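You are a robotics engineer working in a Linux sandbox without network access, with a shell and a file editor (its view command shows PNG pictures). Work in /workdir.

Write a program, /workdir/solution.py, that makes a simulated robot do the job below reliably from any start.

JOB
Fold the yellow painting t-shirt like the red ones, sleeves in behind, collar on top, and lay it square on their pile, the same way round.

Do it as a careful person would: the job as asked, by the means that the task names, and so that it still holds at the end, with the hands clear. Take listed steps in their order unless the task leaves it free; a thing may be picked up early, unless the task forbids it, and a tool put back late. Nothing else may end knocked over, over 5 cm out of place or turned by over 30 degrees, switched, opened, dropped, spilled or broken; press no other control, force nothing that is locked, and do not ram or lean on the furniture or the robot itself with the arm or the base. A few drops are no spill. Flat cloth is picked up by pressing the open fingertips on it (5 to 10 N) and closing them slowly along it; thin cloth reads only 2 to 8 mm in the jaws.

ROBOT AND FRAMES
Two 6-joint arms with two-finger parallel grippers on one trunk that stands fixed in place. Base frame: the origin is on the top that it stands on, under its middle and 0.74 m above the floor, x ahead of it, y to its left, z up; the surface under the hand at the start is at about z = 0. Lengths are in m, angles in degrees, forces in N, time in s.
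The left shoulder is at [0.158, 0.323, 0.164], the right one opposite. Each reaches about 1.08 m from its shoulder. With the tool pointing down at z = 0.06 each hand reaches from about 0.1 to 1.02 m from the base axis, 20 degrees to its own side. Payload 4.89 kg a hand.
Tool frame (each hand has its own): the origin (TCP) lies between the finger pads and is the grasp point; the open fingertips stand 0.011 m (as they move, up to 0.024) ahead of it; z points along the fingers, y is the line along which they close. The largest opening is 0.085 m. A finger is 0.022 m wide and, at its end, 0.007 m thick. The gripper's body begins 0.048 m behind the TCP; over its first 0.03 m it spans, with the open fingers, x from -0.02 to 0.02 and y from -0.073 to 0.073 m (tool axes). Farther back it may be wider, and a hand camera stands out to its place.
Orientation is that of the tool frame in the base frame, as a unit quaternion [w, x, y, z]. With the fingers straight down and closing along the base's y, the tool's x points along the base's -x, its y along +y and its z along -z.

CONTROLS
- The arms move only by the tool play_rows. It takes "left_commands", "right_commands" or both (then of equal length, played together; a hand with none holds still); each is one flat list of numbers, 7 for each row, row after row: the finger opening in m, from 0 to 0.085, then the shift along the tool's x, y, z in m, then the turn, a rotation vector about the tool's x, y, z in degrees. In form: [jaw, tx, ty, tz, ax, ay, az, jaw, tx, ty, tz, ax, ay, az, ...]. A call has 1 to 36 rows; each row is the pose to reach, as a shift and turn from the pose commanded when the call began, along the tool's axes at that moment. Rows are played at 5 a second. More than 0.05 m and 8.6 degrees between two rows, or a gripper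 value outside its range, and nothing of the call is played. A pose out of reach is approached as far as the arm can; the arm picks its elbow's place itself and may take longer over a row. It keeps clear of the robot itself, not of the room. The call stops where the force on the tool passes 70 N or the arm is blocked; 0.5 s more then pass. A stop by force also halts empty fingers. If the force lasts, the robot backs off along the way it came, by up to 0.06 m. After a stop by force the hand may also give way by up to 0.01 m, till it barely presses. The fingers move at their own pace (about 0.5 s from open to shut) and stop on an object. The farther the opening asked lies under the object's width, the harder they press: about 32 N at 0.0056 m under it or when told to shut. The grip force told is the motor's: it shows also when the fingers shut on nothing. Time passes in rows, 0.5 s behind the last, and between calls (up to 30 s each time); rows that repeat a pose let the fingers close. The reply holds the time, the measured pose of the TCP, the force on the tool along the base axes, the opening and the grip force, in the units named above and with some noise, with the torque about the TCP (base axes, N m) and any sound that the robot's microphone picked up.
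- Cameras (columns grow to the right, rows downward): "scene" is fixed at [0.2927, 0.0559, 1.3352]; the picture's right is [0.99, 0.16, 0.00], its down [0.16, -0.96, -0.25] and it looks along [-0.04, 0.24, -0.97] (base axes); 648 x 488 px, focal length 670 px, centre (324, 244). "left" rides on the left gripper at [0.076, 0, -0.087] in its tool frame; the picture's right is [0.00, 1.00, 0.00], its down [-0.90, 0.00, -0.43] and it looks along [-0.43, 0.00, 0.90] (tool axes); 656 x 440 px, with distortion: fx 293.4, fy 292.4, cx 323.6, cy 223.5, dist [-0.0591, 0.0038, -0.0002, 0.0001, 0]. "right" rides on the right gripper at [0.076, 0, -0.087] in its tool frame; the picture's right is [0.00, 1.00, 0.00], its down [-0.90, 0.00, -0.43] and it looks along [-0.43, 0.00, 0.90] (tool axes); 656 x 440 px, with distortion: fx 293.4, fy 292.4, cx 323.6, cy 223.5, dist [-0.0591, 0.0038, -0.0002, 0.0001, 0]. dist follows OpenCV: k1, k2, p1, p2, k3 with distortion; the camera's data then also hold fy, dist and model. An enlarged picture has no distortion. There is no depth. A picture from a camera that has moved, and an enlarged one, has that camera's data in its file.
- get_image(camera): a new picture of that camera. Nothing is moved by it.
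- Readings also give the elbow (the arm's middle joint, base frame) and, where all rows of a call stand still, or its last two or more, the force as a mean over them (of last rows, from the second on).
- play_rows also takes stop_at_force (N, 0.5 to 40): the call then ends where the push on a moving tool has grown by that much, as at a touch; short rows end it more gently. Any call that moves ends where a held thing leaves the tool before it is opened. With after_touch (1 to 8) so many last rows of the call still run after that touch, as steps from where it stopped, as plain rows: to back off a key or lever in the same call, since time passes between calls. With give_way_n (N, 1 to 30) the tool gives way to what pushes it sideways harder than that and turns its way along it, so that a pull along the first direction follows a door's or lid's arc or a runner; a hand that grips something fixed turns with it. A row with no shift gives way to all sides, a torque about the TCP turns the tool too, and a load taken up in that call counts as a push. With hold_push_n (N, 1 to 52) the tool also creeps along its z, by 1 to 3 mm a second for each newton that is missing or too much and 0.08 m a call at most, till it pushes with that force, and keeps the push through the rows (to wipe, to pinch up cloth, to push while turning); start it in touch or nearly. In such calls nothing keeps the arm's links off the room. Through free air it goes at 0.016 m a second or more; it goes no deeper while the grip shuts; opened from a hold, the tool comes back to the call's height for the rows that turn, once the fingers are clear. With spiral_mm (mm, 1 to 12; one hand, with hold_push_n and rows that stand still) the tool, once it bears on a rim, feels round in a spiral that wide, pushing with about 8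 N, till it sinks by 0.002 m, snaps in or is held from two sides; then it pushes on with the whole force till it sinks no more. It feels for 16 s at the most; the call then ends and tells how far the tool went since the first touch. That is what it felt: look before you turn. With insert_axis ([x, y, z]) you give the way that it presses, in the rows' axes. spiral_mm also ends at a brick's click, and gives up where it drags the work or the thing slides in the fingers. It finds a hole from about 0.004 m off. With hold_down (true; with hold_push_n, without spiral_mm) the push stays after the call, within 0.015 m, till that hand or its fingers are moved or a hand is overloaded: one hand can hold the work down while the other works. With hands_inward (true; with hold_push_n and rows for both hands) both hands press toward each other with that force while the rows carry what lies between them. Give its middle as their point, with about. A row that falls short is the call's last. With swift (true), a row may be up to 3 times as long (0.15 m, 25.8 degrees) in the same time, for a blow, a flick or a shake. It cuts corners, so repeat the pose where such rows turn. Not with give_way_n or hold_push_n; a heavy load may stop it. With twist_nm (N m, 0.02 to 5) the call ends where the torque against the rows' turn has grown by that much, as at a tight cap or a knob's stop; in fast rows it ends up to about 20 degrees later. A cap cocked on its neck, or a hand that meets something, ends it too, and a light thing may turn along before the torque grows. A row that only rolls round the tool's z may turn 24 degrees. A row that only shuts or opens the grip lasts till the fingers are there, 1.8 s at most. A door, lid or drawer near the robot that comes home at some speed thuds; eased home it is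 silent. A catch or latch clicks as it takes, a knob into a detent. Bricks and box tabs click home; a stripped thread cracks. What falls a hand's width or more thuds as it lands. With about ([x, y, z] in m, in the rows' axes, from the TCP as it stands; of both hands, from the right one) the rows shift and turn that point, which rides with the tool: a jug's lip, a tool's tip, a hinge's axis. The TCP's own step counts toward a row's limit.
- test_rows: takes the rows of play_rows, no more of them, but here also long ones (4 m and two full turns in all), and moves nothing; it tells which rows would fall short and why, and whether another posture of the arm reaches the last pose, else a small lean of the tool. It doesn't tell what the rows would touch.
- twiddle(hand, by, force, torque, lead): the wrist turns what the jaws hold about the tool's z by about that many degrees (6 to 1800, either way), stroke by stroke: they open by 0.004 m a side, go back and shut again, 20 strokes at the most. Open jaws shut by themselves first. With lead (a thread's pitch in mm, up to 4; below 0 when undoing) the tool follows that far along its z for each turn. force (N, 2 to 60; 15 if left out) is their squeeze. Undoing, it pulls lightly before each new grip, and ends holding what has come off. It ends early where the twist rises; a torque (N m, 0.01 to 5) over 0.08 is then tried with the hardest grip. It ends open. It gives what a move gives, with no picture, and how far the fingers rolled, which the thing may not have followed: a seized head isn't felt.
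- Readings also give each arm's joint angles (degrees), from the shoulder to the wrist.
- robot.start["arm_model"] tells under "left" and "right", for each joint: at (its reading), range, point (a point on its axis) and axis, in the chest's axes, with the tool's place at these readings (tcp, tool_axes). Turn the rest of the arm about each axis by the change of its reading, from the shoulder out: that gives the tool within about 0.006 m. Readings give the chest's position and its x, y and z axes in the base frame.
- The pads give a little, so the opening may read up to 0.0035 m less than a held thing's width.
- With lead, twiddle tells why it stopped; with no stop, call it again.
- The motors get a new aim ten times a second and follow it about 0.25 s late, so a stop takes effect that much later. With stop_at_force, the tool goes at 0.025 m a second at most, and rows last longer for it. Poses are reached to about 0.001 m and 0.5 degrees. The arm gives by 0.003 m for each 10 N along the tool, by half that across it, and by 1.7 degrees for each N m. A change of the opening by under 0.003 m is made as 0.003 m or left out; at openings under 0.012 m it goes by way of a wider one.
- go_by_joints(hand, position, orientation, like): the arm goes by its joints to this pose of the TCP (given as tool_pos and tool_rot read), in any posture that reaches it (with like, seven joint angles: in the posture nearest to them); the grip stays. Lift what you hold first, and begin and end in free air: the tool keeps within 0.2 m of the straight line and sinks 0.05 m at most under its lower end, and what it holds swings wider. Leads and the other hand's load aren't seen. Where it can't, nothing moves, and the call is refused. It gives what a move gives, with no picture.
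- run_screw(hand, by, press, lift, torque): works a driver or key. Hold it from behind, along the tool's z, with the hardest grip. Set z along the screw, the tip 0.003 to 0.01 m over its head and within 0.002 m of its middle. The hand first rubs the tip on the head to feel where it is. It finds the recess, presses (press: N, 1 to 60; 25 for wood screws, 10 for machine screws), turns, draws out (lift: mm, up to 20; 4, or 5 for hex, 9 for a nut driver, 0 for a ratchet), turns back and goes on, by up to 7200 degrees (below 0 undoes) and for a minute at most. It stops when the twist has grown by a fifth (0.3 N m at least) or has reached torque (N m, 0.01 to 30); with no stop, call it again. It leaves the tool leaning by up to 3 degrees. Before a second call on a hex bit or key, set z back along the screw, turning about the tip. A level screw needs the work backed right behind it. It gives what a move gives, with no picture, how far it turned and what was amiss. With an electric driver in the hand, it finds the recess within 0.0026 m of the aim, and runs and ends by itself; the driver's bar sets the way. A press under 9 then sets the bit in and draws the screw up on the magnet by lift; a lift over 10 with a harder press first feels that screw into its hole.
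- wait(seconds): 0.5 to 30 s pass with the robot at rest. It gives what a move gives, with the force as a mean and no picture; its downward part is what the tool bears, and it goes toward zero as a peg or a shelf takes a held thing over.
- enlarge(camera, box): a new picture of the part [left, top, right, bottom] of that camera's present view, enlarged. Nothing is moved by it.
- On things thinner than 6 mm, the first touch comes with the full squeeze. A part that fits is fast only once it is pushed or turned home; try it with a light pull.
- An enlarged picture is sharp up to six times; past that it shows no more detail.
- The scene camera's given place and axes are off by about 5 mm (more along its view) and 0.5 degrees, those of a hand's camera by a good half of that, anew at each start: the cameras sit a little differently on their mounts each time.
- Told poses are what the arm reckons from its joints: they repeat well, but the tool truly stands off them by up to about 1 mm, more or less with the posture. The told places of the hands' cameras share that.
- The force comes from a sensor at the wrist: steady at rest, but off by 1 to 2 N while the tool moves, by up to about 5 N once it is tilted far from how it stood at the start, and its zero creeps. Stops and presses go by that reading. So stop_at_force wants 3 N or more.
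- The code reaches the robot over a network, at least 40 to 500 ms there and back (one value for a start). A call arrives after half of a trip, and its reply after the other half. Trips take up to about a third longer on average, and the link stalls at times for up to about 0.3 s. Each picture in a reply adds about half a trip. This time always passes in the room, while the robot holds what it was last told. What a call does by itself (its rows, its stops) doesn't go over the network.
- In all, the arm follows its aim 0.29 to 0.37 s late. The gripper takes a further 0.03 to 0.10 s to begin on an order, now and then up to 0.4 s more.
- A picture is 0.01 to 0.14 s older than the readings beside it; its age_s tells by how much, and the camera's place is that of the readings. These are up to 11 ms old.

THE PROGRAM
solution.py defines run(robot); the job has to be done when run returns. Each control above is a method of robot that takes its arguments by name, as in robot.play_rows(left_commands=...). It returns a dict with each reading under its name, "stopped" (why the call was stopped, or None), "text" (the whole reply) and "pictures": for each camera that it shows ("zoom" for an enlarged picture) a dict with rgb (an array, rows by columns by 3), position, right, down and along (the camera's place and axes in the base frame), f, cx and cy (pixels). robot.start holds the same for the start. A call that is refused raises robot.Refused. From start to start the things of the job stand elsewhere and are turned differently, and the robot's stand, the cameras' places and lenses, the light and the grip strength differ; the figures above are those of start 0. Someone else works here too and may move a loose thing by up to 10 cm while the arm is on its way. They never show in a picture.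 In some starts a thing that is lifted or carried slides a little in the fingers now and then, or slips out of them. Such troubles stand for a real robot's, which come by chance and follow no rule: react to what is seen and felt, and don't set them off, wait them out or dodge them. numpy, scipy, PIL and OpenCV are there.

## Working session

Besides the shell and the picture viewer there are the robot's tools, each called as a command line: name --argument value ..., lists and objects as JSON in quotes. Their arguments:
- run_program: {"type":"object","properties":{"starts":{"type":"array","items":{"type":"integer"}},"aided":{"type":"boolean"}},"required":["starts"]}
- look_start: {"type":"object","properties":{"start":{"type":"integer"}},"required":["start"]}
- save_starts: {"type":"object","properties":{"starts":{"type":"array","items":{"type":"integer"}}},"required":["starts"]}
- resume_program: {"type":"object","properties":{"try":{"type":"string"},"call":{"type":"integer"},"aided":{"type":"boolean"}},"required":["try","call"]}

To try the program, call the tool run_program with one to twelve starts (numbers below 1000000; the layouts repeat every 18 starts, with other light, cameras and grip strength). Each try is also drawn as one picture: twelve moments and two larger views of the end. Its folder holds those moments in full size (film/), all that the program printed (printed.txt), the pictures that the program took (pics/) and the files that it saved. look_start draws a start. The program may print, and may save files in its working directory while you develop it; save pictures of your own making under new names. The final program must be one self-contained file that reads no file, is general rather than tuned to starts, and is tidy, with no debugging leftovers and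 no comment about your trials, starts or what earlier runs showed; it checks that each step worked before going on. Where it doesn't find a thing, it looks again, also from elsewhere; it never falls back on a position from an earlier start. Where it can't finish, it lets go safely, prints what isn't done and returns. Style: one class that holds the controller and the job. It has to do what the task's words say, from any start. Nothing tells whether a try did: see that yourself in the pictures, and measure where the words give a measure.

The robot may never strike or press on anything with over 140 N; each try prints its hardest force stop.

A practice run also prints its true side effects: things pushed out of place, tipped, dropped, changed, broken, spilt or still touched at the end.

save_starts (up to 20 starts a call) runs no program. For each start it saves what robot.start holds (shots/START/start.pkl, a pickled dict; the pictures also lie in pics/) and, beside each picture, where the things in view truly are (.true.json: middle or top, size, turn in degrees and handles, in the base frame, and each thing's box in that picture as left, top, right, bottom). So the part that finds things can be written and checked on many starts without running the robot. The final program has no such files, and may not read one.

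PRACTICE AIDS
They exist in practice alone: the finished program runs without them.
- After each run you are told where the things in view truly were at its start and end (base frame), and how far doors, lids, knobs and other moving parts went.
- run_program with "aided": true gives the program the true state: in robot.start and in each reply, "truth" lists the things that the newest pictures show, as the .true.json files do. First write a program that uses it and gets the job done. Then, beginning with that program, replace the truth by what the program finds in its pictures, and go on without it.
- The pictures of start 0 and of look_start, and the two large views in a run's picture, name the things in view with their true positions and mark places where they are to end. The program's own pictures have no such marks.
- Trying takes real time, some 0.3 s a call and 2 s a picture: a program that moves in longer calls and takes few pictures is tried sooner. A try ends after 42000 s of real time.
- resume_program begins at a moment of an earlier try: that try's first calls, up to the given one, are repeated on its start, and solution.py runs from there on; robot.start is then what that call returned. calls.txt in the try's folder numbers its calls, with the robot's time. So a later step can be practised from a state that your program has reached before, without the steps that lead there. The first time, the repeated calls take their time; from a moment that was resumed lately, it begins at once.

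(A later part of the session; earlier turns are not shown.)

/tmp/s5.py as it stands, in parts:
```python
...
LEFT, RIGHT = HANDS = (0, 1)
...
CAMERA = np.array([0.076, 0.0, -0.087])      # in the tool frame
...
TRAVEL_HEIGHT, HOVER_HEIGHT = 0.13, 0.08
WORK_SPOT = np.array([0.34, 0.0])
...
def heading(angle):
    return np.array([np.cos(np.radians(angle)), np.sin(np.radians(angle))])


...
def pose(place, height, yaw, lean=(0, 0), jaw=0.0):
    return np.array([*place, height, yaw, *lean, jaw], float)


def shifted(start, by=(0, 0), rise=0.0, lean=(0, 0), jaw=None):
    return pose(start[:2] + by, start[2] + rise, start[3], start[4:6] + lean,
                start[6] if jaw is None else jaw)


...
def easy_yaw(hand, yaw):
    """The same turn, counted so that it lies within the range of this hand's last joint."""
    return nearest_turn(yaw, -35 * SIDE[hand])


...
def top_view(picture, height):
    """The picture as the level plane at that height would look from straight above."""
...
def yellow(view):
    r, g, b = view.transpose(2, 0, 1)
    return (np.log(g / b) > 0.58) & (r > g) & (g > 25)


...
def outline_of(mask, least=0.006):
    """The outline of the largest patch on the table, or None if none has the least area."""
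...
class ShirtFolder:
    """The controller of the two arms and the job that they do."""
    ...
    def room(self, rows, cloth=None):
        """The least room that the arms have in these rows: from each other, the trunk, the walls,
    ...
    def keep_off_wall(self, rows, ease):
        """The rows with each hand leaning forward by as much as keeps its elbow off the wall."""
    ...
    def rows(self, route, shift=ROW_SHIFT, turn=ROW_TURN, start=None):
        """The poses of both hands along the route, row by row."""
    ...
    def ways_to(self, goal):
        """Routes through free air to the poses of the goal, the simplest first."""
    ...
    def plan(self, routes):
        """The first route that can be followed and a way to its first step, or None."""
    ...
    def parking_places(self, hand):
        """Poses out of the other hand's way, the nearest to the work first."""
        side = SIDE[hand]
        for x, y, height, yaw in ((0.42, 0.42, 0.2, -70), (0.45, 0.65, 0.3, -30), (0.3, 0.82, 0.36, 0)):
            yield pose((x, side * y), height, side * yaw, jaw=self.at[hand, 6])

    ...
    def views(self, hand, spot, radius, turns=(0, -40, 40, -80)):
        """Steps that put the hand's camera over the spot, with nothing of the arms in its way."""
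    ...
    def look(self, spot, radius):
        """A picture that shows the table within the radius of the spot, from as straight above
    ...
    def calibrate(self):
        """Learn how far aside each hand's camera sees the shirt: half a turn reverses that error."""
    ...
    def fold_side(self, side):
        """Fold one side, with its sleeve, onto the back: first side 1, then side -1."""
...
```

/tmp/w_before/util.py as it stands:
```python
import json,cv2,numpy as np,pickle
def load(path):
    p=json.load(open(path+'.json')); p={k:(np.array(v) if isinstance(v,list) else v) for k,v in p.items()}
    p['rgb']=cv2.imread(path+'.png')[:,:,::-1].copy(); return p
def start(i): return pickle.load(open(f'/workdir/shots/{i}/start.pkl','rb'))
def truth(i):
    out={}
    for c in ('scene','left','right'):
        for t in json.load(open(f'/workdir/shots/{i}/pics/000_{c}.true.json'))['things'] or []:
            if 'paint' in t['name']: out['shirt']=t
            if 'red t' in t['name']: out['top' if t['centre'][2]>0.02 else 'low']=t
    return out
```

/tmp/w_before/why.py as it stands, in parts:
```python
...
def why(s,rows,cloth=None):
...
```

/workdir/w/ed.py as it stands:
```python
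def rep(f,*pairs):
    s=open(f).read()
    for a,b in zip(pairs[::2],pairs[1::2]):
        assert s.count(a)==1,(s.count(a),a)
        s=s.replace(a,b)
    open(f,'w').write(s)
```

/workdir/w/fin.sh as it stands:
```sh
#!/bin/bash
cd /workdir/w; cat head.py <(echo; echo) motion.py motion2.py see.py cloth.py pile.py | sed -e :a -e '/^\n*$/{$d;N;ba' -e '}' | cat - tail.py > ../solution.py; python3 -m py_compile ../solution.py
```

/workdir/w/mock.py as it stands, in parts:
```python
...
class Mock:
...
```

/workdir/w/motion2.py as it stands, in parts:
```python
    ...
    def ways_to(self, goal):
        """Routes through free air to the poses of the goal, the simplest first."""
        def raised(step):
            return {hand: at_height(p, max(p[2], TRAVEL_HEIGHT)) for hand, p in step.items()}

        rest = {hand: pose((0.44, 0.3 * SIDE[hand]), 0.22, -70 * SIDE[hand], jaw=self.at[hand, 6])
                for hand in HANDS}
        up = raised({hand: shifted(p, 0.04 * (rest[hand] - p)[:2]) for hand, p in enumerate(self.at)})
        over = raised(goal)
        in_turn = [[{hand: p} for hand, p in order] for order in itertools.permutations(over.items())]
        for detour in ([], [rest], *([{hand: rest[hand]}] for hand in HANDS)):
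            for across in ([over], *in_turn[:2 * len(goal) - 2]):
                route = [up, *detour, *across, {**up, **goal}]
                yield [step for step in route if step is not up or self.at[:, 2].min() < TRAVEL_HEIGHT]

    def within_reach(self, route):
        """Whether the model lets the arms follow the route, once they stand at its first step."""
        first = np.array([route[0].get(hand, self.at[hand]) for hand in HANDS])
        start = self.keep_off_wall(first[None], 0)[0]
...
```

```bash
cd /workdir/w; cat pile.py tail.py; cat shim.py; cat x14.py; ls ../runs/048_start256 ../runs/048_start256/pics | tail -40
```

```text
    # The pile

    @staticmethod
    def track(start, goal, count):
        """The frames along the arc that carries the start frame into the goal frame."""
        turn = nearest_turn(goal[2] - start[2], 0)
        shares = np.linspace(0, 1, count)
        spin = 1j * np.radians(turn + 1e-3)
        path = complex(*(goal - start)[:2]) * np.expm1(spin * shares) / np.expm1(spin)
        return start + np.c_[path.real, path.imag, turn * shares]

    def clearance(self, pile):
        """How far a pile in that frame keeps off the arms' bases, the shirt and the table's end."""
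        x, y = to_table(pile, [*itertools.product(*np.linspace(-0.5, 0.5, 5) * [[LENGTH], [WIDTH]])]).T
        bases = min(np.hypot(x - arm["base"][0], y - arm["base"][1]).min() for arm in self.arms)
        end = self.edge - (0.012 if self.facing > 0 else 0.05)
        return min(bases - 0.11, np.abs(y).min() - 0.17, end - x.max())

    def pushes(self, start, goal, ample=False):
        """Routes on which open fingers, low against one face of the pile, steer it to the goal. Unless
        ample room is asked for, they may pass closer to things and begin with another lean."""
        leans, slack = ((22,), 0.003) if ample else ((22, 14, 6, 32), 0.018)
        frames = self.track(start, goal, 9)
        step = to_frame(start, self.track(start, goal, 200)[1, :2])
        face = 90 * round(bearing(step) / 90)
        skew = np.radians(bearing(step) - face)
        bend = np.radians(frames[-1, 2] - frames[0, 2]) / (199 * np.linalg.norm(step) + 1e-6)
        if abs(skew) > 0.42 or abs(bend) > 2.5:
            return
        clear = [self.clearance(frame) for frame in frames]
        if min(clear) + slack < min(0, clear[0], clear[-1]):
            return
        depth = (WIDTH if face % 180 else LENGTH) / 2
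        contact = -depth * np.tan(skew) - 0.0064 * bend / np.cos(skew)
        contact -= np.clip(contact, -0.025, 0.025)

        def pushing(yaw, frame, back, height, lean):
            ahead = frame[2] + face
            place = frame[:2] - (depth + back) * heading(ahead) + contact * heading(ahead + 90)
            return pose(place, height, yaw + frame[2] - start[2], -lean * heading(ahead), OPEN)

        near = LEFT if start[1] + goal[1] > 0 else RIGHT
        for lean, hand, turn in itertools.product(leans, (near, 1 - near), (180, 0)):
            way = [(start, 0.036, 0.088, min(lean, 22)), (start, 0.031, 0, lean),
                   *((frame, 0.001, -0.004, by) for frame, by in zip(frames, np.linspace(lean, 22, 9))),
                   (frames[-1], 0.031, 0, 22), (frames[-1], 0.041, 0.088, 22)]
            route = [pushing(easy_yaw(hand, start[2] + face + turn), *place) for place in way]
            if self.links(hand, np.array(route))["reaches"].all():
                yield from self.alone(hand, route)

    def can_slide(self, start, goal, ample=False):
        return any(map(self.within_reach, self.pushes(start, goal, ample)))

    def places_for(self, pile):
        """Frames to which the pile might be slid, away from what stands beside it, the nearest first."""
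        grid = itertools.product(np.arange(0.32, 0.54, 0.03), np.arange(0, 0.37, 0.04), range(-36, 37, 12))
        frames = [np.array([x, pile[1] - np.sign(pile[1]) * y, pile[2] + turn])
                  for x, y, turn in grid if abs(x - pile[0]) < 0.12 + 2 * y]
        return sorted((frame for frame in frames if self.clearance(frame) > 0),
                      key=lambda frame: np.linalg.norm((frame - pile) * [1, 1, 0.004]))

    def first_leg(self, start, goals_from):
        """Where to slide the pile first so that two pushes at most get it to a goal, or None."""
        halts = (halt for ample in (True, False) for halt in self.places_for(self.home)
                 if np.linalg.norm((halt - start)[:2]) > 0.04 and self.can_slide(start, halt, ample)
                 and any(True for _ in goals_from(halt)) and self.plan(self.pushes(start, halt)))
        return next(itertools.chain(goals_from(start), halts), None)

    def home_places(self, start):
        """The frames about the pile's home that one push reaches from the start."""
        goals = [self.home + (x, 0, turn) for turn in (0, 8, -8, 15, -15) for x in (0, 0.018, -0.018)]
        goals.sort(key=lambda goal: not self.can_slide(start, goal, True))
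        return (goal for goal in goals if self.plan(self.pushes(start, goal)))

    def work_places(self, start, span):
        """The frames that one push reaches from the start, in which two hands, the span apart, can
        work over the pile, and from which it can be slid home."""
        for ample in (True, False):
            places = [goal for goal in self.places_for(start) if self.can_slide(start, goal, ample)]
            goals = [goal for margin in (0.02, 0.012) for goal in places
                     if any(self.layings(goal, span, margin))]
            goals.sort(key=lambda goal: not self.can_slide(goal, self.home, True))
            yield from (goal for goal in goals
                        if self.plan(self.pushes(start, goal)) and self.plan(self.layings(goal, span, 0.005))
                        and self.first_leg(goal, self.home_places) is not None)

    def slide(self, goal):
        route = self.reach(self.pushes(self.pile, goal))
        if not route:
            raise RuntimeError("the arms find no way to slide the pile")
        self.play(route[1:2])
        self.play(route[2:-2], 0.02)
        self.play(route[-2:])
        self.pile = goal

    def layings(self, pile, span, margin):
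        """Routes on which two hands, the span apart, hang the folded shirt over the collar end of
        the pile and lay it along it, with at least the margin of room. A style of leaning is the
        pitch of both hands, and how far the nearer and the farther one lean apart."""
        onward, across = axes(pile) * [[1], [self.facing]]
        near, collar = LEFT if pile[1] > 0 else RIGHT, to_table(pile, self.aim - LENGTH / 2 * X)

        def step(along, height, style):
            pitch, splays = style[0], {near: style[1], 1 - near: style[2]}
            return {hand: pose(collar + along * onward + SIDE[hand] * span / 2 * across,
                               PILE_HEIGHT + height, easy_yaw(hand, bearing(-SIDE[hand] * across)),
                               pitch * onward + splays[hand] * SIDE[hand] * across) for hand in HANDS}

        def fits(along, height, style):
            cloth = np.array([[[*to_table(pile, (share * along - LENGTH / 2, aside)),
                                PILE_HEIGHT + 0.015 + share * height, 0.03]
                               for share in np.linspace(0, 1, 6) for aside in np.linspace(-0.08, 0.08, 5)]])
            return self.room(np.array([list(step(along, height, style).values())]), cloth) >= margin

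        def styles(pitches, *places):
            every = (np.array([pitch, *splays]) for splays in ((5, 5), (-5, 20), (-18, 38))
                     for pitch in pitches)
            return list(itertools.islice((s for s in every if all(fits(*place, s) for place in places)), 3))

        lasts = styles((10, 0, 25, -10, 45), (0.201, 0.016), (0.251, 0.066))
        firsts = [(hang, style) for hang in (-0.007, 0) if lasts
                  for style in styles((20, 35, 0, 50, -20, -35), (hang, 0.235), (hang + 0.004, 0.19))]
        for (hang, first), last in itertools.product(firsts, lasts):
            way = (hang, 0.235), (hang + 0.004, 0.19), (0.1, 0.1), (0.183, 0.035), (0.201, 0.016)
            route = [step(*place, first + share * (last - first))
                     for place, share in zip(way, (0, 0, 0.45, 0.9, 1))]
            beside = {hand: shifted(p, (0.05, -0.12 * SIDE[near]), 0.015) for hand, p in route[0].items()}
            route = [beside, *route, *self.stroke(route[-1], onward)]
            if self.within_reach(route):
                yield route

    def fetch_pile(self, span):
        """Slide the pile to where both hands can work over it. True once it need or can not move."""
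        self.find_pile(self.pile[:2])
        if self.plan(self.layings(self.pile, span, 0.005)):
            return True
        self.home = self.pile if self.home is None else self.home
        goal = self.first_leg(self.pile, lambda start: self.work_places(start, span))
        if goal is None:
            return self.return_pile()
        self.slide(goal)
        return False

    def return_pile(self):
        """Slide the pile back toward where it stood. True once it is there."""
        if self.home is None:
            return True
        if self.lies == "on the pile":
            self.pile = self.top_shirt()[2]
        else:
            self.find_pile(self.pile[:2])
        x, y, turn = self.pile - self.home
        astray = max(np.hypot(x, y) / 0.03, abs(nearest_turn(turn, 0)) / 18)
        goal = self.first_leg(self.pile, self.home_places) if astray > 1 else None
        if goal is not None:
            self.slide(goal)
        elif astray > 1.4:
            raise RuntimeError("the arms find no way to slide the pile back")
        return goal is None

    def pile_moved(self):
        """Whether a hand's camera shows red well outside the place where the pile was last seen."""
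        outlines = [outline_of(red(top_view(self.picture(hand), 0.025)), 0.002) for hand in HANDS]
        return any(overhang(outline, self.pile).max() > 0.02 for outline in outlines if outline is not None)

    def edge_grips(self, frame, outline, splay, abreast):
        """Grips near both ends of the edge from which the frame points into the cloth. They
        follow a slanting edge unless they are to stand abreast."""
        along, across = to_frame(frame, outline).T
        row = across[np.abs(along - 0.03) < 0.012]
        places = [row.max() - 0.02, row.min() + 0.02][::self.facing]
        edges = [along[np.abs(across - place) < 0.006].min() for place in places]
        grips = {}
        for hand in HANDS:
            edge = np.mean(edges) if abreast else edges[hand]
            outward = SIDE[hand] * self.facing * axes(frame)[1]
            grips[hand] = pose(to_table(frame, (edge + 0.0095, places[hand])), 0,
                               easy_yaw(hand, bearing(-outward)), splay * outward, 0.047)
        return grips

    def carries(self, frame, outline):
        """Routes that take the shirt by its fold and lay it on the pile. Where they can, the hands
        grip with nearly the sideways lean that the laying needs, so as not to twist the cloth."""
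        inward, across = axes(frame)
        ways = (0, 1), (5, 1), (0, 0), (8, 0), (16, 0)
        for margin, (splay, share) in itertools.product((0, 0.005), ways):
            upright = self.edge_grips(frame, outline, splay, True)
            for laying in self.layings(self.pile, span_of(upright), margin):
                aside = share * (laying[0][LEFT] + laying[0][RIGHT])[4:6] @ axes(self.pile)[1] / 2
                aside -= np.clip(aside, -14, 14)
                grips = {hand: shifted(grip, lean=aside * across) for hand, grip in upright.items()}
                lift = [{hand: shifted(grips[hand], by * inward, rise, lean * inward, 0) for hand in HANDS}
                        for by, rise, lean in ((0.03, 0.07, 0), (0.1, 0.16, 0), (0.14, 0.29, 20))]
                yield [grips, *lift, *laying]

    def stack(self):
        """Lift the folded shirt by its fold and lay it, turned over, on the pile."""
        outline = self.find_shirt(0.17, 0.012)[1]
        frame, gaps = fit(PILE_SHAPE, outline, np.array([*middle(outline), bearing(-self.facing * X)]))
        excess = overhang(outline, frame).sum(axis=0) + [0.008, 0.003]
        if gaps.mean() > 0.014 or np.abs(excess).max() > 0.024 or sticking_out(outline) > 0.024:
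            raise RuntimeError("the shirt is not folded neatly")
        frame = np.array([*to_table(frame, (LENGTH / 2, 0)), frame[2] + 180])
        inward, span = axes(frame)[0], span_of(self.edge_grips(frame, outline, 0, True))
        if not any(self.fetch_pile(span) for _ in range(3)):
            return False
        route = self.take(self.carries(frame, outline), outline, [0.009 * inward] * 2, "stack the shirt")
        if not route:
            return False
        self.play([*route[:5], *[route[4]] * 3])
        if self.pile_moved():
            back = {hand: shifted(lifted, -0.02 * inward, -0.05) for hand, lifted in route[0].items()}
            self.play([*route[3::-1], back])
            self.release(self.stroke(back, -inward))
            return False
        self.play(route[5:9], 0.025)
        self.release(route[9:])
        self.lies = "on the pile"
        return True

    def top_shirt(self):
        """The view, the outline and the frame of the yellow shirt on the pile."""
        self.shirt = self.pile[:2]
        view, outline = self.find_shirt(0.17, 0.012)
        outline = with_paint(view, outline)
        return view, outline, fit(PILE_SHAPE, outline, np.array([*middle(outline), self.pile[2]]))[0]

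    def check_stack(self, tolerance):
        """Whether the shirt lies face up and square on the pile. Its offset corrects the aim."""
        view, outline, _ = self.top_shirt()
        sides, with_pile = (overhang(rim, self.pile) + UNSEEN
                            for rim in (outline, outline_of(yellow(view) | red(view))))
        offset = (sides[1] - sides[0]) / 2
        collar = to_frame(self.pile, collar_of(outline, -axes(self.pile)[0]))[1] - offset * Y
        self.aim = self.aim - np.clip(offset / 2, -0.008, 0.008)
        worst = np.abs([*sides, sides.sum(axis=0), *with_pile, collar]).max()
        flaws = worst / 0.025, sticking_out(outline) / 0.015, unfilled(outline) / 0.2
        return max(flaws) <= tolerance and painted(view, outline)

    # The job

    def survey(self):
        """Find the pile and the shirt. The collars on the pile point to the wall."""
        scene = self.robot.get_image(camera="scene")["pictures"]["scene"]
        pile, shirt = (outline_of(colour(top_view(scene, 0.03)), 0.003) for colour in (red, yellow))
        self.shirt = WORK_SPOT if shirt is None else middle(shirt)
        self.find_pile(WORK_SPOT if pile is None else middle(pile))
        self.facing = 1 if heading(self.pile[2])[0] > 0 else -1
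        return True

    def put_down(self):
        """After a mishap, lay what a hand still holds out on the table, and open both hands."""
        held = [hand for hand in self.holding if self.has_cloth(hand)]
        self.lies = {"trailed": "heaped", "spread": "heaped", "by the hem": "askew"}.get(self.lies, self.lies)
        self.holding = set(held[:1])
        for hand in self.holding:
            self.play([{1 - hand: shifted(self.at[1 - hand], jaw=0.045)}] * 3)
            route = self.reach(route for turn in (0, 180)
                               for route in self.alone(hand, self.trailing(hand, self.at[hand, 3], turn)))
            if route:
                return self.lay_out(route)
        return self.let_go()

    def clear_hands(self):
        return self.reach([dict(enumerate(poses))] for poses in zip(*map(self.parking_places, HANDS)))

    def carry_out(self, steps, moves):
        """Repeat each step till it reports success; after a mishap begin again with the first.
        True if all steps were done within so many moves."""
        done, mishaps = 0, 0
        for move in range(moves + 2):
            try:
                if mishaps:
                    self.put_down()
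                if done == len(steps) or move >= moves or mishaps >= MISHAPS:
                    break
                done, mishaps = done + bool(steps[done]()), 0
            except (RuntimeError, ValueError, self.robot.Refused) as trouble:
                print(f"Starting over: {trouble}.")
                done, mishaps = 0, mishaps + 1
        return done == len(steps)

    def fold_and_stack(self):
        """True once the shirt lies square on the pile. If it does not, it is taken off and done anew."""
        steps = [self.open_out, self.calibrate, lambda: self.fold_side(1), lambda: self.fold_side(-1),
                 self.fold_up, self.stack]
        for tolerance in TOLERANCES:
            if not self.carry_out(steps, MOVES):
                break
            if self.carry_out([lambda: self.check_stack(tolerance)], 1):
                return True
            print("The shirt does not lie neatly enough on the pile.")
        return False

    def do_job(self):
        if not (self.carry_out([self.survey], 3) and self.fold_and_stack()):
            print("Not done: the yellow shirt does not lie neatly folded on the pile.")
        if not self.carry_out([self.return_pile], 12):
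            print("Not done: the pile is not back in its place.")
        self.carry_out([self.clear_hands], 2)


def run(robot):
    ShirtFolder(robot).do_job()


# ---------------------------------------------------------------- development only
import pickle, time, traceback
np.set_printoptions(suppress=True, precision=3, linewidth=200)
class Spy:
    def __init__(s, robot):
        s.r = robot; s.Refused = robot.Refused; s.start = dict(robot.start); s.t0 = time.time(); s.t = s.start['t']; s.truth = s.start.get('truth'); s.n = 0; s.seen = {}
        if 'arm_model' not in s.start: s.start['arm_model'] = pickle.load(open('/workdir/shots/0/start.pkl', 'rb'))['arm_model']
    def log(s, *a): print('[%5.1f|%4.0f|%3d]' % (s.t, time.time() - s.t0, s.n), *a, flush=True, file=open('log.txt', 'a'))
    def once(s, key, text):
        if s.seen.get(key) != text: s.log('   ', key, text)
        s.seen[key] = text
    def show(s):
        for t in s.truth or []:
            if 'paint' in t['name']: s.once('own', f"{t['own_corners']} neck {t['neck']} open {t['lies_open']} top {t['top_z']}"); s.once('corners', t.get('corners'))
            if 'red t' in t['name']: s.once('red%d' % (t['centre'][2] > 0.02), f"{t['centre']} {t['yaw'] - 90}")
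    def __getattr__(s, name):
        def call(**k):
            r = getattr(s.r, name)(**k); s.n += 1; s.t = r.get('t', s.t); s.truth = r.get('truth', s.truth)
            if name == 'play_rows':
                n = len(next(iter(k.values()))) // 7
                s.log('rows', n, *[f"{h[0]}{np.round(r[h+'_tool_pos'],3)} F{r[h+'_wrist_force']} w{r[h+'_width']}" for h in NAME if h + '_commands' in k], (r['stopped'] or '')[:150], ' '.join(l[:150] for l in r['text'].split('\n') if 'short' in l or 'sound' in l))
            elif name == 'test_rows':
                if 'short' in r['text']: s.log('test', r['text'][:130].replace('\n', ' '))
            else:
                s.log(name, k.get('camera', ''))
                if name == 'get_image': s.show()
            return r
        return call
def spied(robot):
    spy = Spy(robot); s = ShirtFolder(spy)
    def wrap(name, result=True):
        f = getattr(s, name)
        def g(*a, **k):
            if not result: spy.log('>>', name, s.lies)
            if name == 'check_stack': spy.log('   pile', s.pile)
            try: r = f(*a, **k)
            except RuntimeError as e: spy.log('!!', name, e); raise
            if result: spy.log('<<', name, r if name != 'find_pile' else s.pile)
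            return r
        setattr(s, name, g)
    for n in 'open_out trail spread lay_by_hem fold_side fold_up fetch_pile slide stack check_stack return_pile put_down'.split(): wrap(n, False)
    for n in 'pile_moved still_there pinch stretch shirt_frame find_pile'.split(): wrap(n)
    return spy, s
def run(robot):
    robot.start['pictures']=pickle.load(open('/workdir/shots/11/start.pkl','rb'))['pictures']
    spy,s=spied(robot); s.edge=0.728; s.pile=np.array([0.242,-0.677,208.7]); s.lies='by the hem'; s.shirt=np.array([0.445,0.01]); s.find_shirt()
    for hand in HANDS:
        for t in (90,0,-90,-180):
            if s.reach(s.views(hand,s.shirt,0.245,[t])):
                o=outline_of(yellow(top_view(s.steady_picture(hand),0.006))); print(hand,t,1000*middle(o),area(o))
    s.calibrate(); print(1000*s.mounts)
    print(s.carry_out([lambda: s.fold_side(1), lambda: s.fold_side(-1), s.fold_up, s.stack,s.check_stack],7))
000_scene.json
000_scene.png
001_scene.json
001_scene.png
005_left.json
005_left.png
010_left.json
010_left.png
013_left.json
013_left.png
026_left.json
026_left.png
030_left.json
030_left.png
049_left.json
049_left.png
053_left.json
053_left.png
071_left.json
071_left.png
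074_left.json
074_left.png
089_left.json
089_left.png
094_right.json
094_right.png
099_right.json
099_right.png
103_left.json
103_left.png
108_left.json
108_left.png
112_left.json
112_left.png
116_left.json
116_left.png
126_left.json
126_left.png
130_left.json
130_left.png
```

```bash
cd /workdir/w; cat why.py; cat mock.py; ls ../runs/048_start256 ../runs/048_start256/film; sed -n 60,93p ../runs/048_start256/calls.txt | tr '\n' ';'
```

```text
import numpy as np
def why(s,rows,cloth=None):
    arms=[s.links(h,rows[:,h]) for h in (0,1)]; P={}
    def gap(a,b): return (np.linalg.norm(a[:,:,None,:3]-b[:,None,:,:3],axis=3)-a[:,:,None,3]-b[:,None,:,3]).min(axis=(1,2))
    mv=[np.concatenate([a['arm'],a['wrist'],a['hand']],axis=1) for a in arms]; P['arms']=gap(*mv)-0.005
    for h,a in enumerate(arms):
        x,y,z,r=mv[h].T; n='LR'[h]
        P[n+'reach']=np.where(a['reaches'],1,-1.); P[n+'rear']=np.where(a['rear']>s.walls[0],1,-1.); P[n+'post']=(np.hypot(x,y)-r-0.05).min(0); P[n+'front']=(s.walls[1]-x-r).min(0); P[n+'table']=(z-r+0.02).min(0)
        P[n+'wrist-root']=gap(a['wrist'],a['root'][:,3:])-0.044; P[n+'hand-root']=gap(a['hand'],a['root'])-0.04; P[n+'root-other']=gap(mv[1-h],a['root'])-0.035
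        if cloth is not None: P[n+'cloth']=gap(np.concatenate([a['root'],a['arm'],a['wrist']],axis=1),cloth)
    return [(k,round(v.min(),3),'%d/%d'%(v.argmin(),len(v)),rows[v.argmin(),:,:6].round(2).tolist()) for k,v in P.items() if v.min()<0]
def whyroute(s,route):
    first=np.array([route[0].get(h,s.at[h]) for h in (0,1)]); return why(s,s.rows(route,0.07,20,s.keep_off_wall(first[None],0)[0]))
# kinematic stand-in: python3 mock.py start  (pictures are drawn from simple polygons)
import sys,os,runpy,copy; sys.path.insert(0,'/workdir/w')
from util import *
from scipy.spatial.transform import Rotation as Rot
class Refused(Exception): pass
class Mock:
    Refused=Refused
    def __init__(s,i,things):
        s.start=start(i); s.t=0; s.things=things; s.P={}; s.w={}
        for h in('left','right'): s.P[h]=np.array(s.start[h+'_tool_pos']),Rot.from_quat(np.roll(s.start[h+'_tool_rot'],-1)).as_matrix(); s.w[h]=0.085
    def rep(s):
        r={'stopped':None,'text':'','t':s.t}
        for h,(p,R) in s.P.items():
            r[h+'_tool_pos']=np.round(p,4).tolist(); r[h+'_tool_rot']=np.roll(Rot.from_matrix(R).as_quat(),1).tolist(); r[h+'_wrist_force']=[0,0,7 if p[2]<0.028 else 0]; r[h+'_width']=round(max(0.005,s.w[h]),3)
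        return r
    def play_rows(s,**k):
        for h in s.P:
            if h+'_commands' in k:
                rows=np.reshape(k[h+'_commands'],(-1,7)); p0,R0=s.P[h]; n=len(rows); assert n<=36
                for r in rows:
                    p,R=p0+R0@r[1:4],R0@Rot.from_rotvec(np.radians(r[4:])).as_matrix()
                    assert np.linalg.norm(p-s.P[h][0])<=0.05 and np.degrees(Rot.from_matrix(R.T@s.P[h][1]).magnitude())<=8.6 and 0<=r[0]<=0.085
                    s.P[h]=p,R; s.w[h]=r[0]
        s.t+=0.7+0.2*n; return s.rep()
    def get_image(s,camera):
        p,R=s.P[camera]; C=np.array([[0,1,0],[-0.9018,0,-0.4322],[-0.4322,0,0.9018]])@R.T
        pic=dict(position=p+R@[0.076,0,-0.087],right=C[0],down=C[1],along=C[2],f=293.,cx=328,cy=220); im=np.full((440,656,3),(200,170,135),np.uint8)
        v,u=np.indices((440,656)); ray=np.dstack([(u-327.5)/293,(v-219.5)/293,u*0+1.])@C; ray[...,2]=np.minimum(ray[...,2],-1e-3)
        for col,z,poly in (s.things() if callable(s.things) else s.things):
            top=cv2.fillPoly(np.zeros((2000,1000),np.uint8),[np.round((poly+[0.1,1])*1000).astype(np.int32)],1)
            q=((pic['position']+ray*((z-pic['position'][2])/ray[...,2:]))[...,:2]+[0.1,1])*1000
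            im[cv2.remap(top,np.clip(q,-5,3000).astype(np.float32),None,cv2.INTER_NEAREST)>0]=col
        pic['rgb']=im; return {'pictures':{camera:pic}}
    def enlarge(s,camera,box): return {'pictures':{'zoom':s.get_image(camera)['pictures'][camera]}}
    def test_rows(s,**k): return {'text':''}
    def wait(s,seconds): return s.rep()
def pile_polys(G,f):
    S=G['PILE_SHAPE']; n=len(S)//2; poly=np.vstack([S[:n],S[n:][::-1]]); a=np.radians(np.arange(-80,81,10))
    ring=np.vstack([np.c_[np.cos(a),np.sin(a)]*0.05,np.c_[np.cos(a),np.sin(a)][::-1]*0.047])+[-0.092,0]
    return [((190,80,80),0.034,G['to_table'](f,poly)),((150,60,60),0.034,G['to_table'](f,ring))]
../runs/048_start256:
calls.txt
film
film.png
pics
printed.txt
solution.py

../runs/048_start256/film:
00_0s.png
01_14s.png
02_29s.png
03_50s.png
04_68s.png
05_90s.png
06_108s.png
07_122s.png
08_147s.png
09_177s.png
10_204s.png
11_236s.png
60 114.0 s play_rows;61 116.3 s play_rows;62 118.2 s play_rows;63 121.9 s play_rows;64 122.8 s play_rows;65 123.8 s play_rows;66 127.8 s play_rows;67 129.8 s play_rows;68 129.9 s test_rows;69 134.2 s play_rows;70 135.2 s wait;71 135.3 s get_image;72 135.5 s test_rows;73 139.4 s play_rows;74 140.4 s wait;75 140.5 s get_image;76 140.6 s test_rows;77 146.1 s play_rows;78 147.1 s wait;79 147.2 s get_image;80 147.3 s test_rows;81 151.2 s play_rows;82 152.2 s wait;83 152.3 s get_image;84 152.4 s test_rows;85 157.9 s play_rows;86 158.9 s wait;87 159.0 s get_image;88 159.1 s test_rows;89 160.2 s play_rows;90 161.3 s wait;91 161.3 s get_image;92 161.5 s test_rows;93 167.6 s play_rows;
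```

```bash
cd /workdir/w; cat g15.py; python3 g15.py 048 252:0.314,0.437,83 255:0.248,-0.583,-102 257:0.300,0.466,93 258:0.291,0.52,110 259:0.265,-0.636,-70 262:0.313,0.51,66 263:0.243,-0.671,-67 264:0.33,0.444,74 265:0.295,0.502,106 266:0.324,0.462,117 267:0.368,0.605,122
```

```text
# final pictures against the true top red shirt:  g15.py run start:x,y,turn[:pic] ...
from h1 import *
def box(v,fr):
    a,b=np.meshgrid(np.arange(0.15,-0.15,-0.001),np.arange(0.135,-0.135,-0.001),indexing='ij'); P=(to_table(fr,np.dstack([a,b]))-VIEW_ORIGIN)/CELL
    im=np.clip(cv2.remap(v,P[...,1].astype(np.float32),P[...,0].astype(np.float32),cv2.INTER_CUBIC),0,255).astype(np.uint8)[:,:,::-1].copy()
    cv2.rectangle(im,(135-94,150-114),(135+94,150+114),(255,255,255),1); return im
ims=[]
for a in sys.argv[2:]:
    a=a.split(':'); pile=np.array(eval(a[1]),float)-[0,0,90]; P=sorted(glob.glob('/workdir/runs/%s_start%s/pics/%s*.png'%(sys.argv[1],a[0],''.join(a[2:]))))
    v=top_view(load(P[-1][:-4]),PILE_HEIGHT+0.012); o=with_paint(v,outline_of(yellow(v))); r=cv2.minAreaRect(o.astype(np.float32))
    print(a[0],*a[2:],'out %2d'%(1000*sticking_out(o)),'fill %.2f'%(area(o)/r[1][0]/r[1][1]),'rect %d %d'%tuple(sorted(1000*np.array(r[1]))),'turn %.1f'%((r[2]-pile[2]+45)%90-45),'over',(1000*overhang(o,pile).T.ravel()).round(),'collar %d'%(1000*to_frame(pile,collar_of(o,-axes(pile)[0]))[1]))
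    im=box(v,pile); cv2.putText(im,' '.join([a[0],*a[2:]]),(2,14),0,0.5,(255,0,255),1); ims.append(im)
C=7 if len(ims)>12 else 6
while len(ims)%C: ims.append(0*ims[0])
cv2.imwrite('/tmp/m.png',np.vstack([np.hstack(ims[i:i+C]) for i in range(0,len(ims),C)]))
252 out  4 fill 0.89 rect 184 218 turn 1.1 over [-3. -6. -3. -2.] collar 0
255 out  6 fill 0.88 rect 181 224 turn -4.3 over [ 6. -8. -6. -0.] collar 10
257 out  6 fill 0.89 rect 189 225 turn -3.0 over [ 8. -6. -2.  4.] collar 15
258 out  4 fill 0.88 rect 194 230 turn 3.1 over [4. 2. 4. 0.] collar 0
259 out  5 fill 0.87 rect 186 232 turn 4.0 over [-6. 10.  6. -9.] collar -11
262 out  5 fill 0.87 rect 196 230 turn -5.1 over [15. -6.  6.  3.] collar 9
263 out  4 fill 0.89 rect 182 224 turn 2.5 over [-14.  10.   7. -12.] collar -7
264 out  6 fill 0.89 rect 187 222 turn 2.0 over [ 0. -4.  4. -5.] collar -8
265 out  4 fill 0.86 rect 181 234 turn 2.6 over [10. -3. -6.  1.] collar -10
266 out  4 fill 0.84 rect 193 233 turn -5.2 over [-3.  9.  1.  6.] collar 23
267 out  5 fill 0.87 rect 191 229 turn 0.5 over [-1.  2. -0.  3.] collar -3
```

View /tmp/m.png

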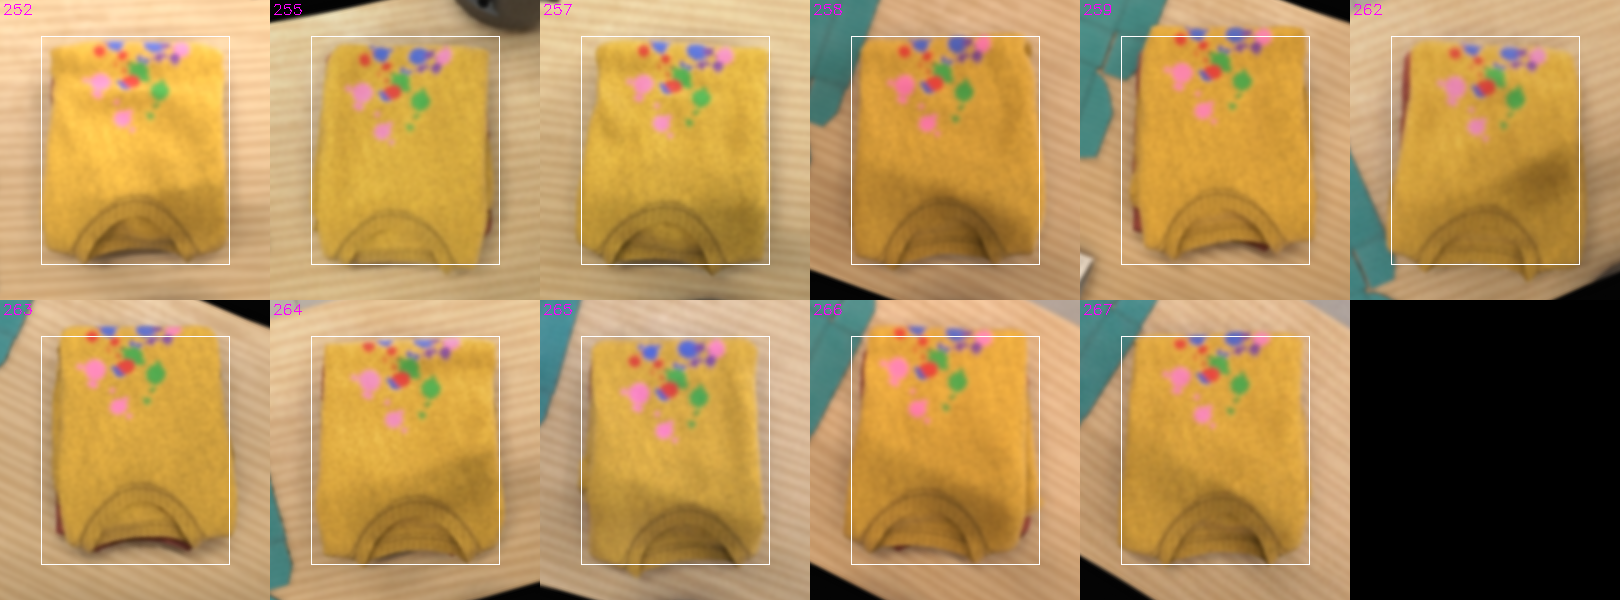

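View /workdir/runs/048_start256/film.png

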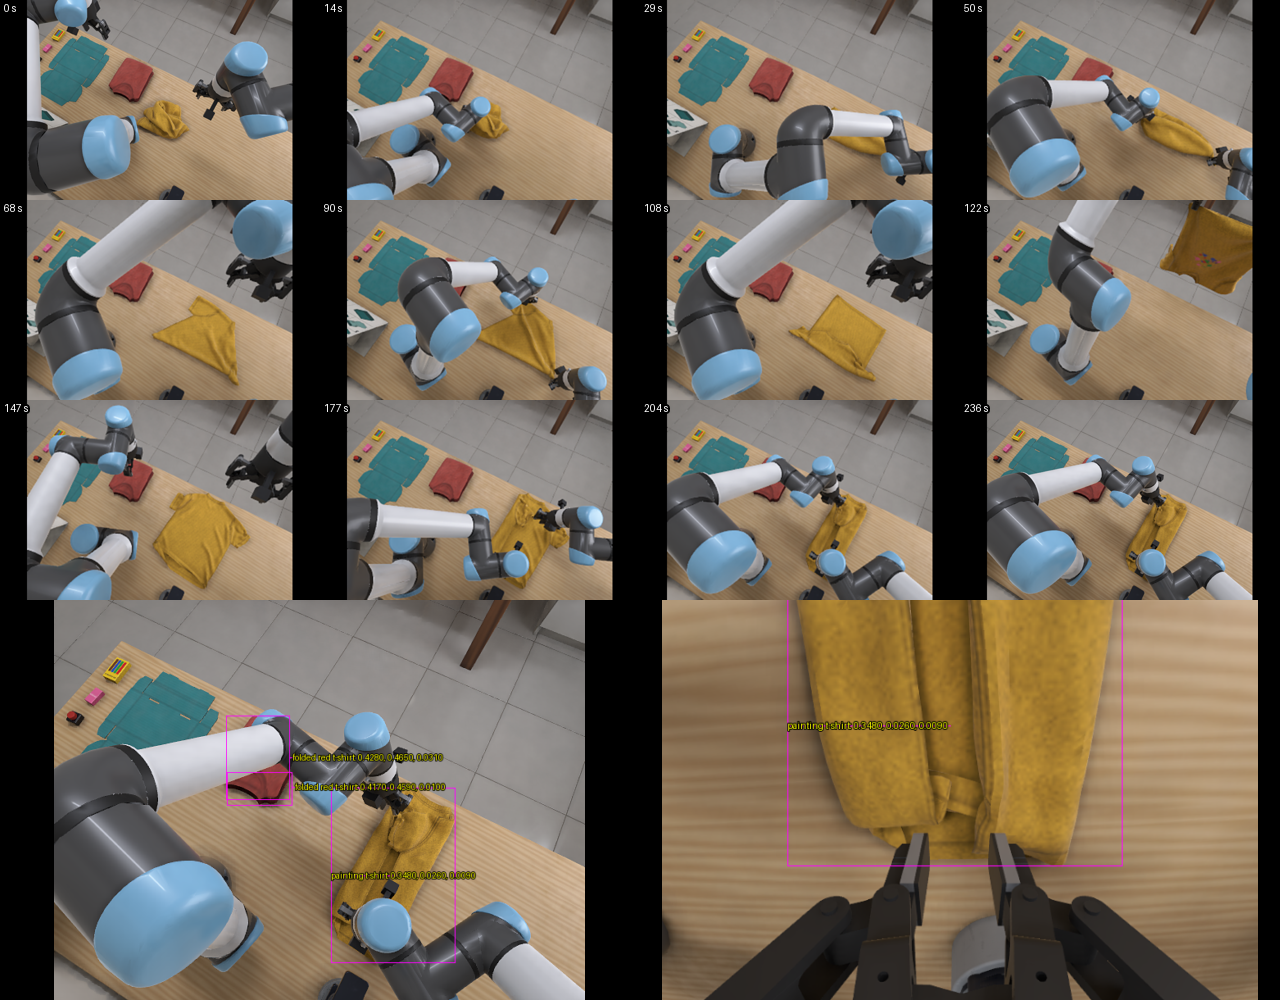

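```bash
cd /workdir/w; cat h1.py util.py | head -50; cat > t30.py <<'E'
from h1 import *
from mock import Mock
import why, pickle
np.set_printoptions(suppress=True,precision=3,linewidth=200)
m=Mock(4,[]); s=ShirtFolder(m)
P=lambda n: load('/workdir/runs/048_start256/pics/'+n)
print('edge',s.edge)
import json
q=['094_right','099_right','103_left','108_left','112_left','116_left','126_left','130_left']
def gi(camera):
    n=q.pop(0); p=P(n); print(n,camera,p['position'], m.P[camera][0]+m.P[camera][1]@CAMERA); return {'pictures':{camera:p}}
m.get_image=gi; s.lies='by the hem'
o=outline_of(yellow(top_view(P('089_left'),0.006))); s.shirt=(o.min(0)+o.max(0))/2
s.calibrate(); print(s.squint); print(s.fold_side(1), s.fold_side(-1)); print(s.at, s.room(s.at[None]))
pickle.dump((s.at,s.shirt,s.edge),open('/tmp/s256.pkl','wb'))
for r in itertools.islice(s.views(LEFT,s.shirt,0.245),2):
    for w in s.ways_to(r[0]): print(s.room(s.rows(w,0.07,20)).round(3) if s.room(s.rows(w,0.07,20))!=-1 else -1, [x[:3] for x in why.why(s,s.rows(w,0.07,20))])
E
python3 t30.py
```

```text
import sys,runpy,re,glob,ast; from util import *
G=runpy.run_path('/workdir/solution.py'); globals().update({k:v for k,v in G.items() if k[0]!='_'})
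def looks(run):
    """(picture path, own corners, next action) for each picture"""
    L=open(run+'/log.txt').read().split('\n'); P=sorted(p[:-4] for p in glob.glob(run+'/pics/*.png') if '/000_' not in p); k=0; out=[]; own=None
    for i,l in enumerate(L):
        if 'get_image' in l:
            m=re.search(r'own (\[\[.*\]\]) neck',L[i+1]); own=np.array(ast.literal_eval(m[1])) if m else own
            nxt=next((x for x in L[i+1:i+6] if '>>' in x or '<<' in x),'')
            out.append((P[k],own,nxt.split('] ',1)[-1])); k+=1
    return out
if __name__=='__main__':
  ims=[]
  for run in sorted(glob.glob('/workdir/runs/022_*')):
    for p,own,nxt in looks(run):
        if 'lay_by_hem' not in nxt: continue
        v=top_view(load(p),0.006); o=outline_of(yellow(v)); T=own[:2,:2][np.argsort(-own[:2,1])]
        print(p[14:].replace('/pics',''),*[(1000*(np.array([extreme(o,(1,k*s)) for s in SIDE])-T)*[[1,1],[1,-1]]).round().astype(int).tolist() for k in (0.6,1.2,2)],round(np.linalg.norm(T[0]-T[1]),3))
        im=np.clip(v,0,255).astype(np.uint8)[:,:,::-1].copy(); c=T.mean(0); im=cv2.resize(im,None,fx=2,fy=2,interpolation=cv2.INTER_CUBIC); px=lambda p:tuple(int(round(a)) for a in (2*(p-VIEW_ORIGIN)/CELL+0.5)[::-1])
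        for t in T: cv2.circle(im,px(t),2,(255,0,0),-1)
        for s in SIDE: cv2.circle(im,px(extreme(o,(1,1.2*s))),2,(0,0,255),-1)
        ims.append(cv2.getRectSubPix(im,(380,130),px(c-[0.02,0]))[::-1,::-1])
  while len(ims)%4: ims.append(0*ims[0])
  cv2.imwrite('/tmp/m.png',np.vstack([np.hstack(ims[i:i+4]) for i in range(0,len(ims),4)]))
import json,cv2,numpy as np,pickle
def load(path):
    p=json.load(open(path+'.json')); p={k:(np.array(v) if isinstance(v,list) else v) for k,v in p.items()}
    p['rgb']=cv2.imread(path+'.png')[:,:,::-1].copy(); return p
def start(i): return pickle.load(open(f'/workdir/shots/{i}/start.pkl','rb'))
def truth(i):
    out={}
    for c in ('scene','left','right'):
        for t in json.load(open(f'/workdir/shots/{i}/pics/000_{c}.true.json'))['things'] or []:
            if 'paint' in t['name']: out['shirt']=t
            if 'red t' in t['name']: out['top' if t['centre'][2]>0.02 else 'low']=t
    return out
edge 0.5740000000000001
094_right right [0.335 0.002 0.582] [0.336 0.    0.583]
099_right right [ 0.336 -0.     0.583] [0.336 0.    0.583]
103_left left [0.338 0.    0.585] [ 0.336 -0.     0.583]
108_left left [0.335 0.002 0.583] [ 0.336 -0.     0.583]
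[[-0.001  0.006]
 [ 0.003  0.004]]
112_left left [0.335 0.002 0.583] [ 0.336 -0.     0.583]
116_left left [0.291 0.179 0.161] [0.293 0.182 0.158]
126_left left [ 0.331 -0.049  0.585] [ 0.333 -0.053  0.583]
130_left left [ 0.498 -0.208  0.19 ] [ 0.496 -0.207  0.191]
True True
[[   0.44     0.097    0.078 -183.687    1.286   19.959    0.03 ]
 [   0.169    0.032    0.065  176.313    0.       0.       0.03 ]] 0.03514447292649739
-1 [('Lreach', np.float64(-1.0), '1/13')]
-1 [('Lreach', np.float64(-1.0), '1/21')]
-1 [('Lreach', np.float64(-1.0), '1/21')]
-1 [('Lreach', np.float64(-1.0), '1/16')]
-1 [('Lreach', np.float64(-1.0), '1/18')]
-1 [('Lreach', np.float64(-1.0), '1/18')]
-1 [('Lreach', np.float64(-1.0), '1/18')]
-1 [('Lreach', np.float64(-1.0), '1/24')]
-1 [('Lreach', np.float64(-1.0), '1/24')]
-1 [('Lreach', np.float64(-1.0), '1/20')]
-1 [('Lreach', np.float64(-1.0), '1/22')]
-1 [('Lreach', np.float64(-1.0), '1/22')]
-1 [('Lreach', np.float64(-1.0), '1/15')]
-1 [('Lreach', np.float64(-1.0), '1/25')]
-1 [('Lreach', np.float64(-1.0), '1/25')]
-1 [('Lreach', np.float64(-1.0), '1/16')]
-1 [('Lreach', np.float64(-1.0), '1/22')]
-1 [('Lreach', np.float64(-1.0), '1/22')]
-1 [('Lreach', np.float64(-1.0), '1/22')]
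-1 [('Lreach', np.float64(-1.0), '1/28')]
-1 [('Lreach', np.float64(-1.0), '1/28')]
-1 [('Lreach', np.float64(-1.0), '1/20')]
-1 [('Lreach', np.float64(-1.0), '1/26')]
-1 [('Lreach', np.float64(-1.0), '1/26')]
```

```bash
cd /workdir/w; nproc; python3 -c "
from util import *
m=start(4)['arm_model']['left']; print(m['range'])"; cat > t31.py <<'E'
# trap fuzz: random admissible low poses of both hands, many close to a limit; can look() find a way?
from h1 import *
from mock import Mock
import why, collections
from multiprocessing import Pool
np.set_printoptions(suppress=True,precision=3,linewidth=200)
def job(seed):
    g=np.random.default_rng(seed); L=g.integers(18); m=Mock(L,[]); s=ShirtFolder(m)
    def draw():
        P=[]
        for h in HANDS:
            P.append(pose((g.uniform(0.13,min(0.62,s.edge-0.05)),g.uniform(-0.55,0.55)),g.uniform(0.05,0.11),easy_yaw(h,g.uniform(0,360)),g.uniform(0,28)*heading(g.uniform(0,360)),0.03))
        k=g.integers(4)
        if k<2: P[k]=list(s.parking_places(k))[g.integers(3)]
        else:
            P[1][:2]=P[0][:2]+g.uniform(0.13,0.4)*heading(g.uniform(-190,10))
        return s.keep_off_wall(np.array([P]),0)[0]
    while True:
        a=draw()
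        if s.room(a[None])>=0 and s.plan([[dict(enumerate(a))]]): break
    if seed%2:   # walk to the edge of what is admissible
        for _ in range(50):
            d=g.normal(size=(2,7))*[0.05,0.05,0,25,5,5,0]*(a[:,2:3]<0.12)
            if s.room((a+d)[None])<0: break
        lo,hi=0,1
        for _ in range(9):
            mid=(lo+hi)/2
            if s.room((a+mid*d)[None])>=0: lo=mid
            else: hi=mid
        a=a+lo*d
    s.at=a
    ok=any(s.plan(s.views(h,WORK_SPOT,0.245)) for h in HANDS)
    if ok: return seed%2,'ok',None
    r=next(s.views(LEFT,WORK_SPOT,0.245)); W=[set(x[0] for x in why.why(s,s.rows(w,0.07,20))) for w in s.ways_to(r[0])]
    return seed%2,str(sorted(set.intersection(*W))),(seed,L,a[:,:6].round(2).tolist())
if __name__=='__main__':
    R=Pool(4).map(job,range(int(sys.argv[1])),4); print(sorted(collections.Counter(r[:2] for r in R).items()))
    for r in [r for r in R if r[2]][:int(sys.argv[2])]: print(r)
E
time timeout 560 python3 t31.py 600 0
```

```text
2
[[-170.0, 170.0], [-95.0, 112.0], [0.0, 0.0], [2.0, 164.0], [-66.0, 273.0], [-170.0, 170.0], [-175.0, 175.0]]
[((0, "['Lreach']"), 1), ((0, "['Rrear']"), 1), ((0, 'ok'), 298), ((1, "['Lpost']"), 3), ((1, "['Lreach']"), 11), ((1, "['Lrear']"), 1), ((1, "['Rpost']"), 2), ((1, "['Rreach']"), 11), ((1, "['Rrear']"), 1), ((1, "['Rroot-other']"), 1), ((1, "['arms']"), 4), ((1, 'ok'), 266)]
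real	1m4.167s
user	1m59.108s
sys	0m6.473s
```

```bash
cd /workdir/w; python3 - <<'E'
from ed import rep
rep('motion2.py','''        up = raised({hand: shifted(p, 0.04 * (rest[hand] - p)[:2]) for hand, p in enumerate(self.at)})
        over = raised(goal)
        in_turn = [[{hand: p} for hand, p in order] for order in itertools.permutations(over.items())]
        for detour in ([], [rest], *([{hand: rest[hand]}] for hand in HANDS)):
            for across in ([over], *in_turn[:2 * len(goal) - 2]):
                route = [up, *detour, *across, {**up, **goal}]
                yield [step for step in route if step is not up or self.at[:, 2].min() < TRAVEL_HEIGHT]
''','''        over = raised(goal)
        in_turn = [[{hand: p} for hand, p in order] for order in itertools.permutations(over.items())]
        detours = [], [rest], *([{hand: rest[hand]}] for hand in HANDS)
        for drift, turn in ((0.04, 0), (0.04, 0.05), (0, 0.05), (0.25, 0.05), (0.25, 0.3)):
            up = raised({hand: p + (rest[hand] - p) * [drift, drift, 0, turn, turn, turn, 0]
                         for hand, p in enumerate(self.at)})
            lift = [up] if turn or self.at[:, 2].min() < TRAVEL_HEIGHT else []
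            for detour, across in itertools.product(detours, ([over], *in_turn[:2 * len(goal) - 2])):
                yield [*lift, *detour, *across, {**up, **goal}]
''')
E
./fin.sh; time timeout 560 python3 t31.py 1200 12
```

```text
[((0, "['Rrear']"), 2), ((0, "['arms']"), 1), ((0, 'ok'), 597), ((1, "['Lpost']"), 2), ((1, "['Lrear']"), 1), ((1, "['Rpost']"), 1), ((1, "['Rrear']"), 1), ((1, "['arms']"), 1), ((1, 'ok'), 594)]
(1, "['Lpost']", (199, np.int64(7), [[0.17, 0.56, 0.07, -12.0, 4.8, 4.14], [0.3, -0.82, 0.36, 0.0, 0.0, 0.0]]))
(1, "['Rrear']", (245, np.int64(17), [[0.45, 0.65, 0.3, -30.0, 0.0, 0.0], [0.09, -0.09, 0.11, 169.71, -2.2, -17.21]]))
(1, "['Lrear']", (253, np.int64(10), [[0.18, 0.2, 0.08, 116.13, -21.45, -4.94], [0.3, -0.82, 0.36, 0.0, 0.0, 0.0]]))
(1, "['Rpost']", (309, np.int64(10), [[0.19, 0.07, 0.08, 61.13, -7.02, -8.85], [-0.16, 0.04, 0.11, 128.87, 17.25, -20.37]]))
(1, "['Lpost']", (323, np.int64(14), [[0.31, 0.59, 0.09, 38.24, -18.36, -13.13], [0.3, -0.82, 0.36, 0.0, 0.0, 0.0]]))
(0, "['Rrear']", (494, np.int64(10), [[0.3, 0.82, 0.36, 0.0, 0.0, 0.0], [0.2, -0.18, 0.07, -52.39, -20.71, -0.22]]))
(0, "['arms']", (682, np.int64(14), [[0.28, 0.32, 0.08, -60.88, 3.71, 6.03], [0.43, 0.33, 0.1, -31.65, -3.04, -4.94]]))
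(0, "['Rrear']", (726, np.int64(0), [[0.4, 0.02, 0.09, 102.22, -12.54, -15.53], [0.13, -0.15, 0.07, -23.03, -13.31, 6.81]]))
(1, "['arms']", (1001, np.int64(16), [[0.24, -0.21, 0.1, 43.46, -0.44, 4.92], [0.43, -0.15, 0.06, -35.01, -4.19, 7.86]]))
real	2m13.836s
user	4m10.284s
sys	0m12.033s
```

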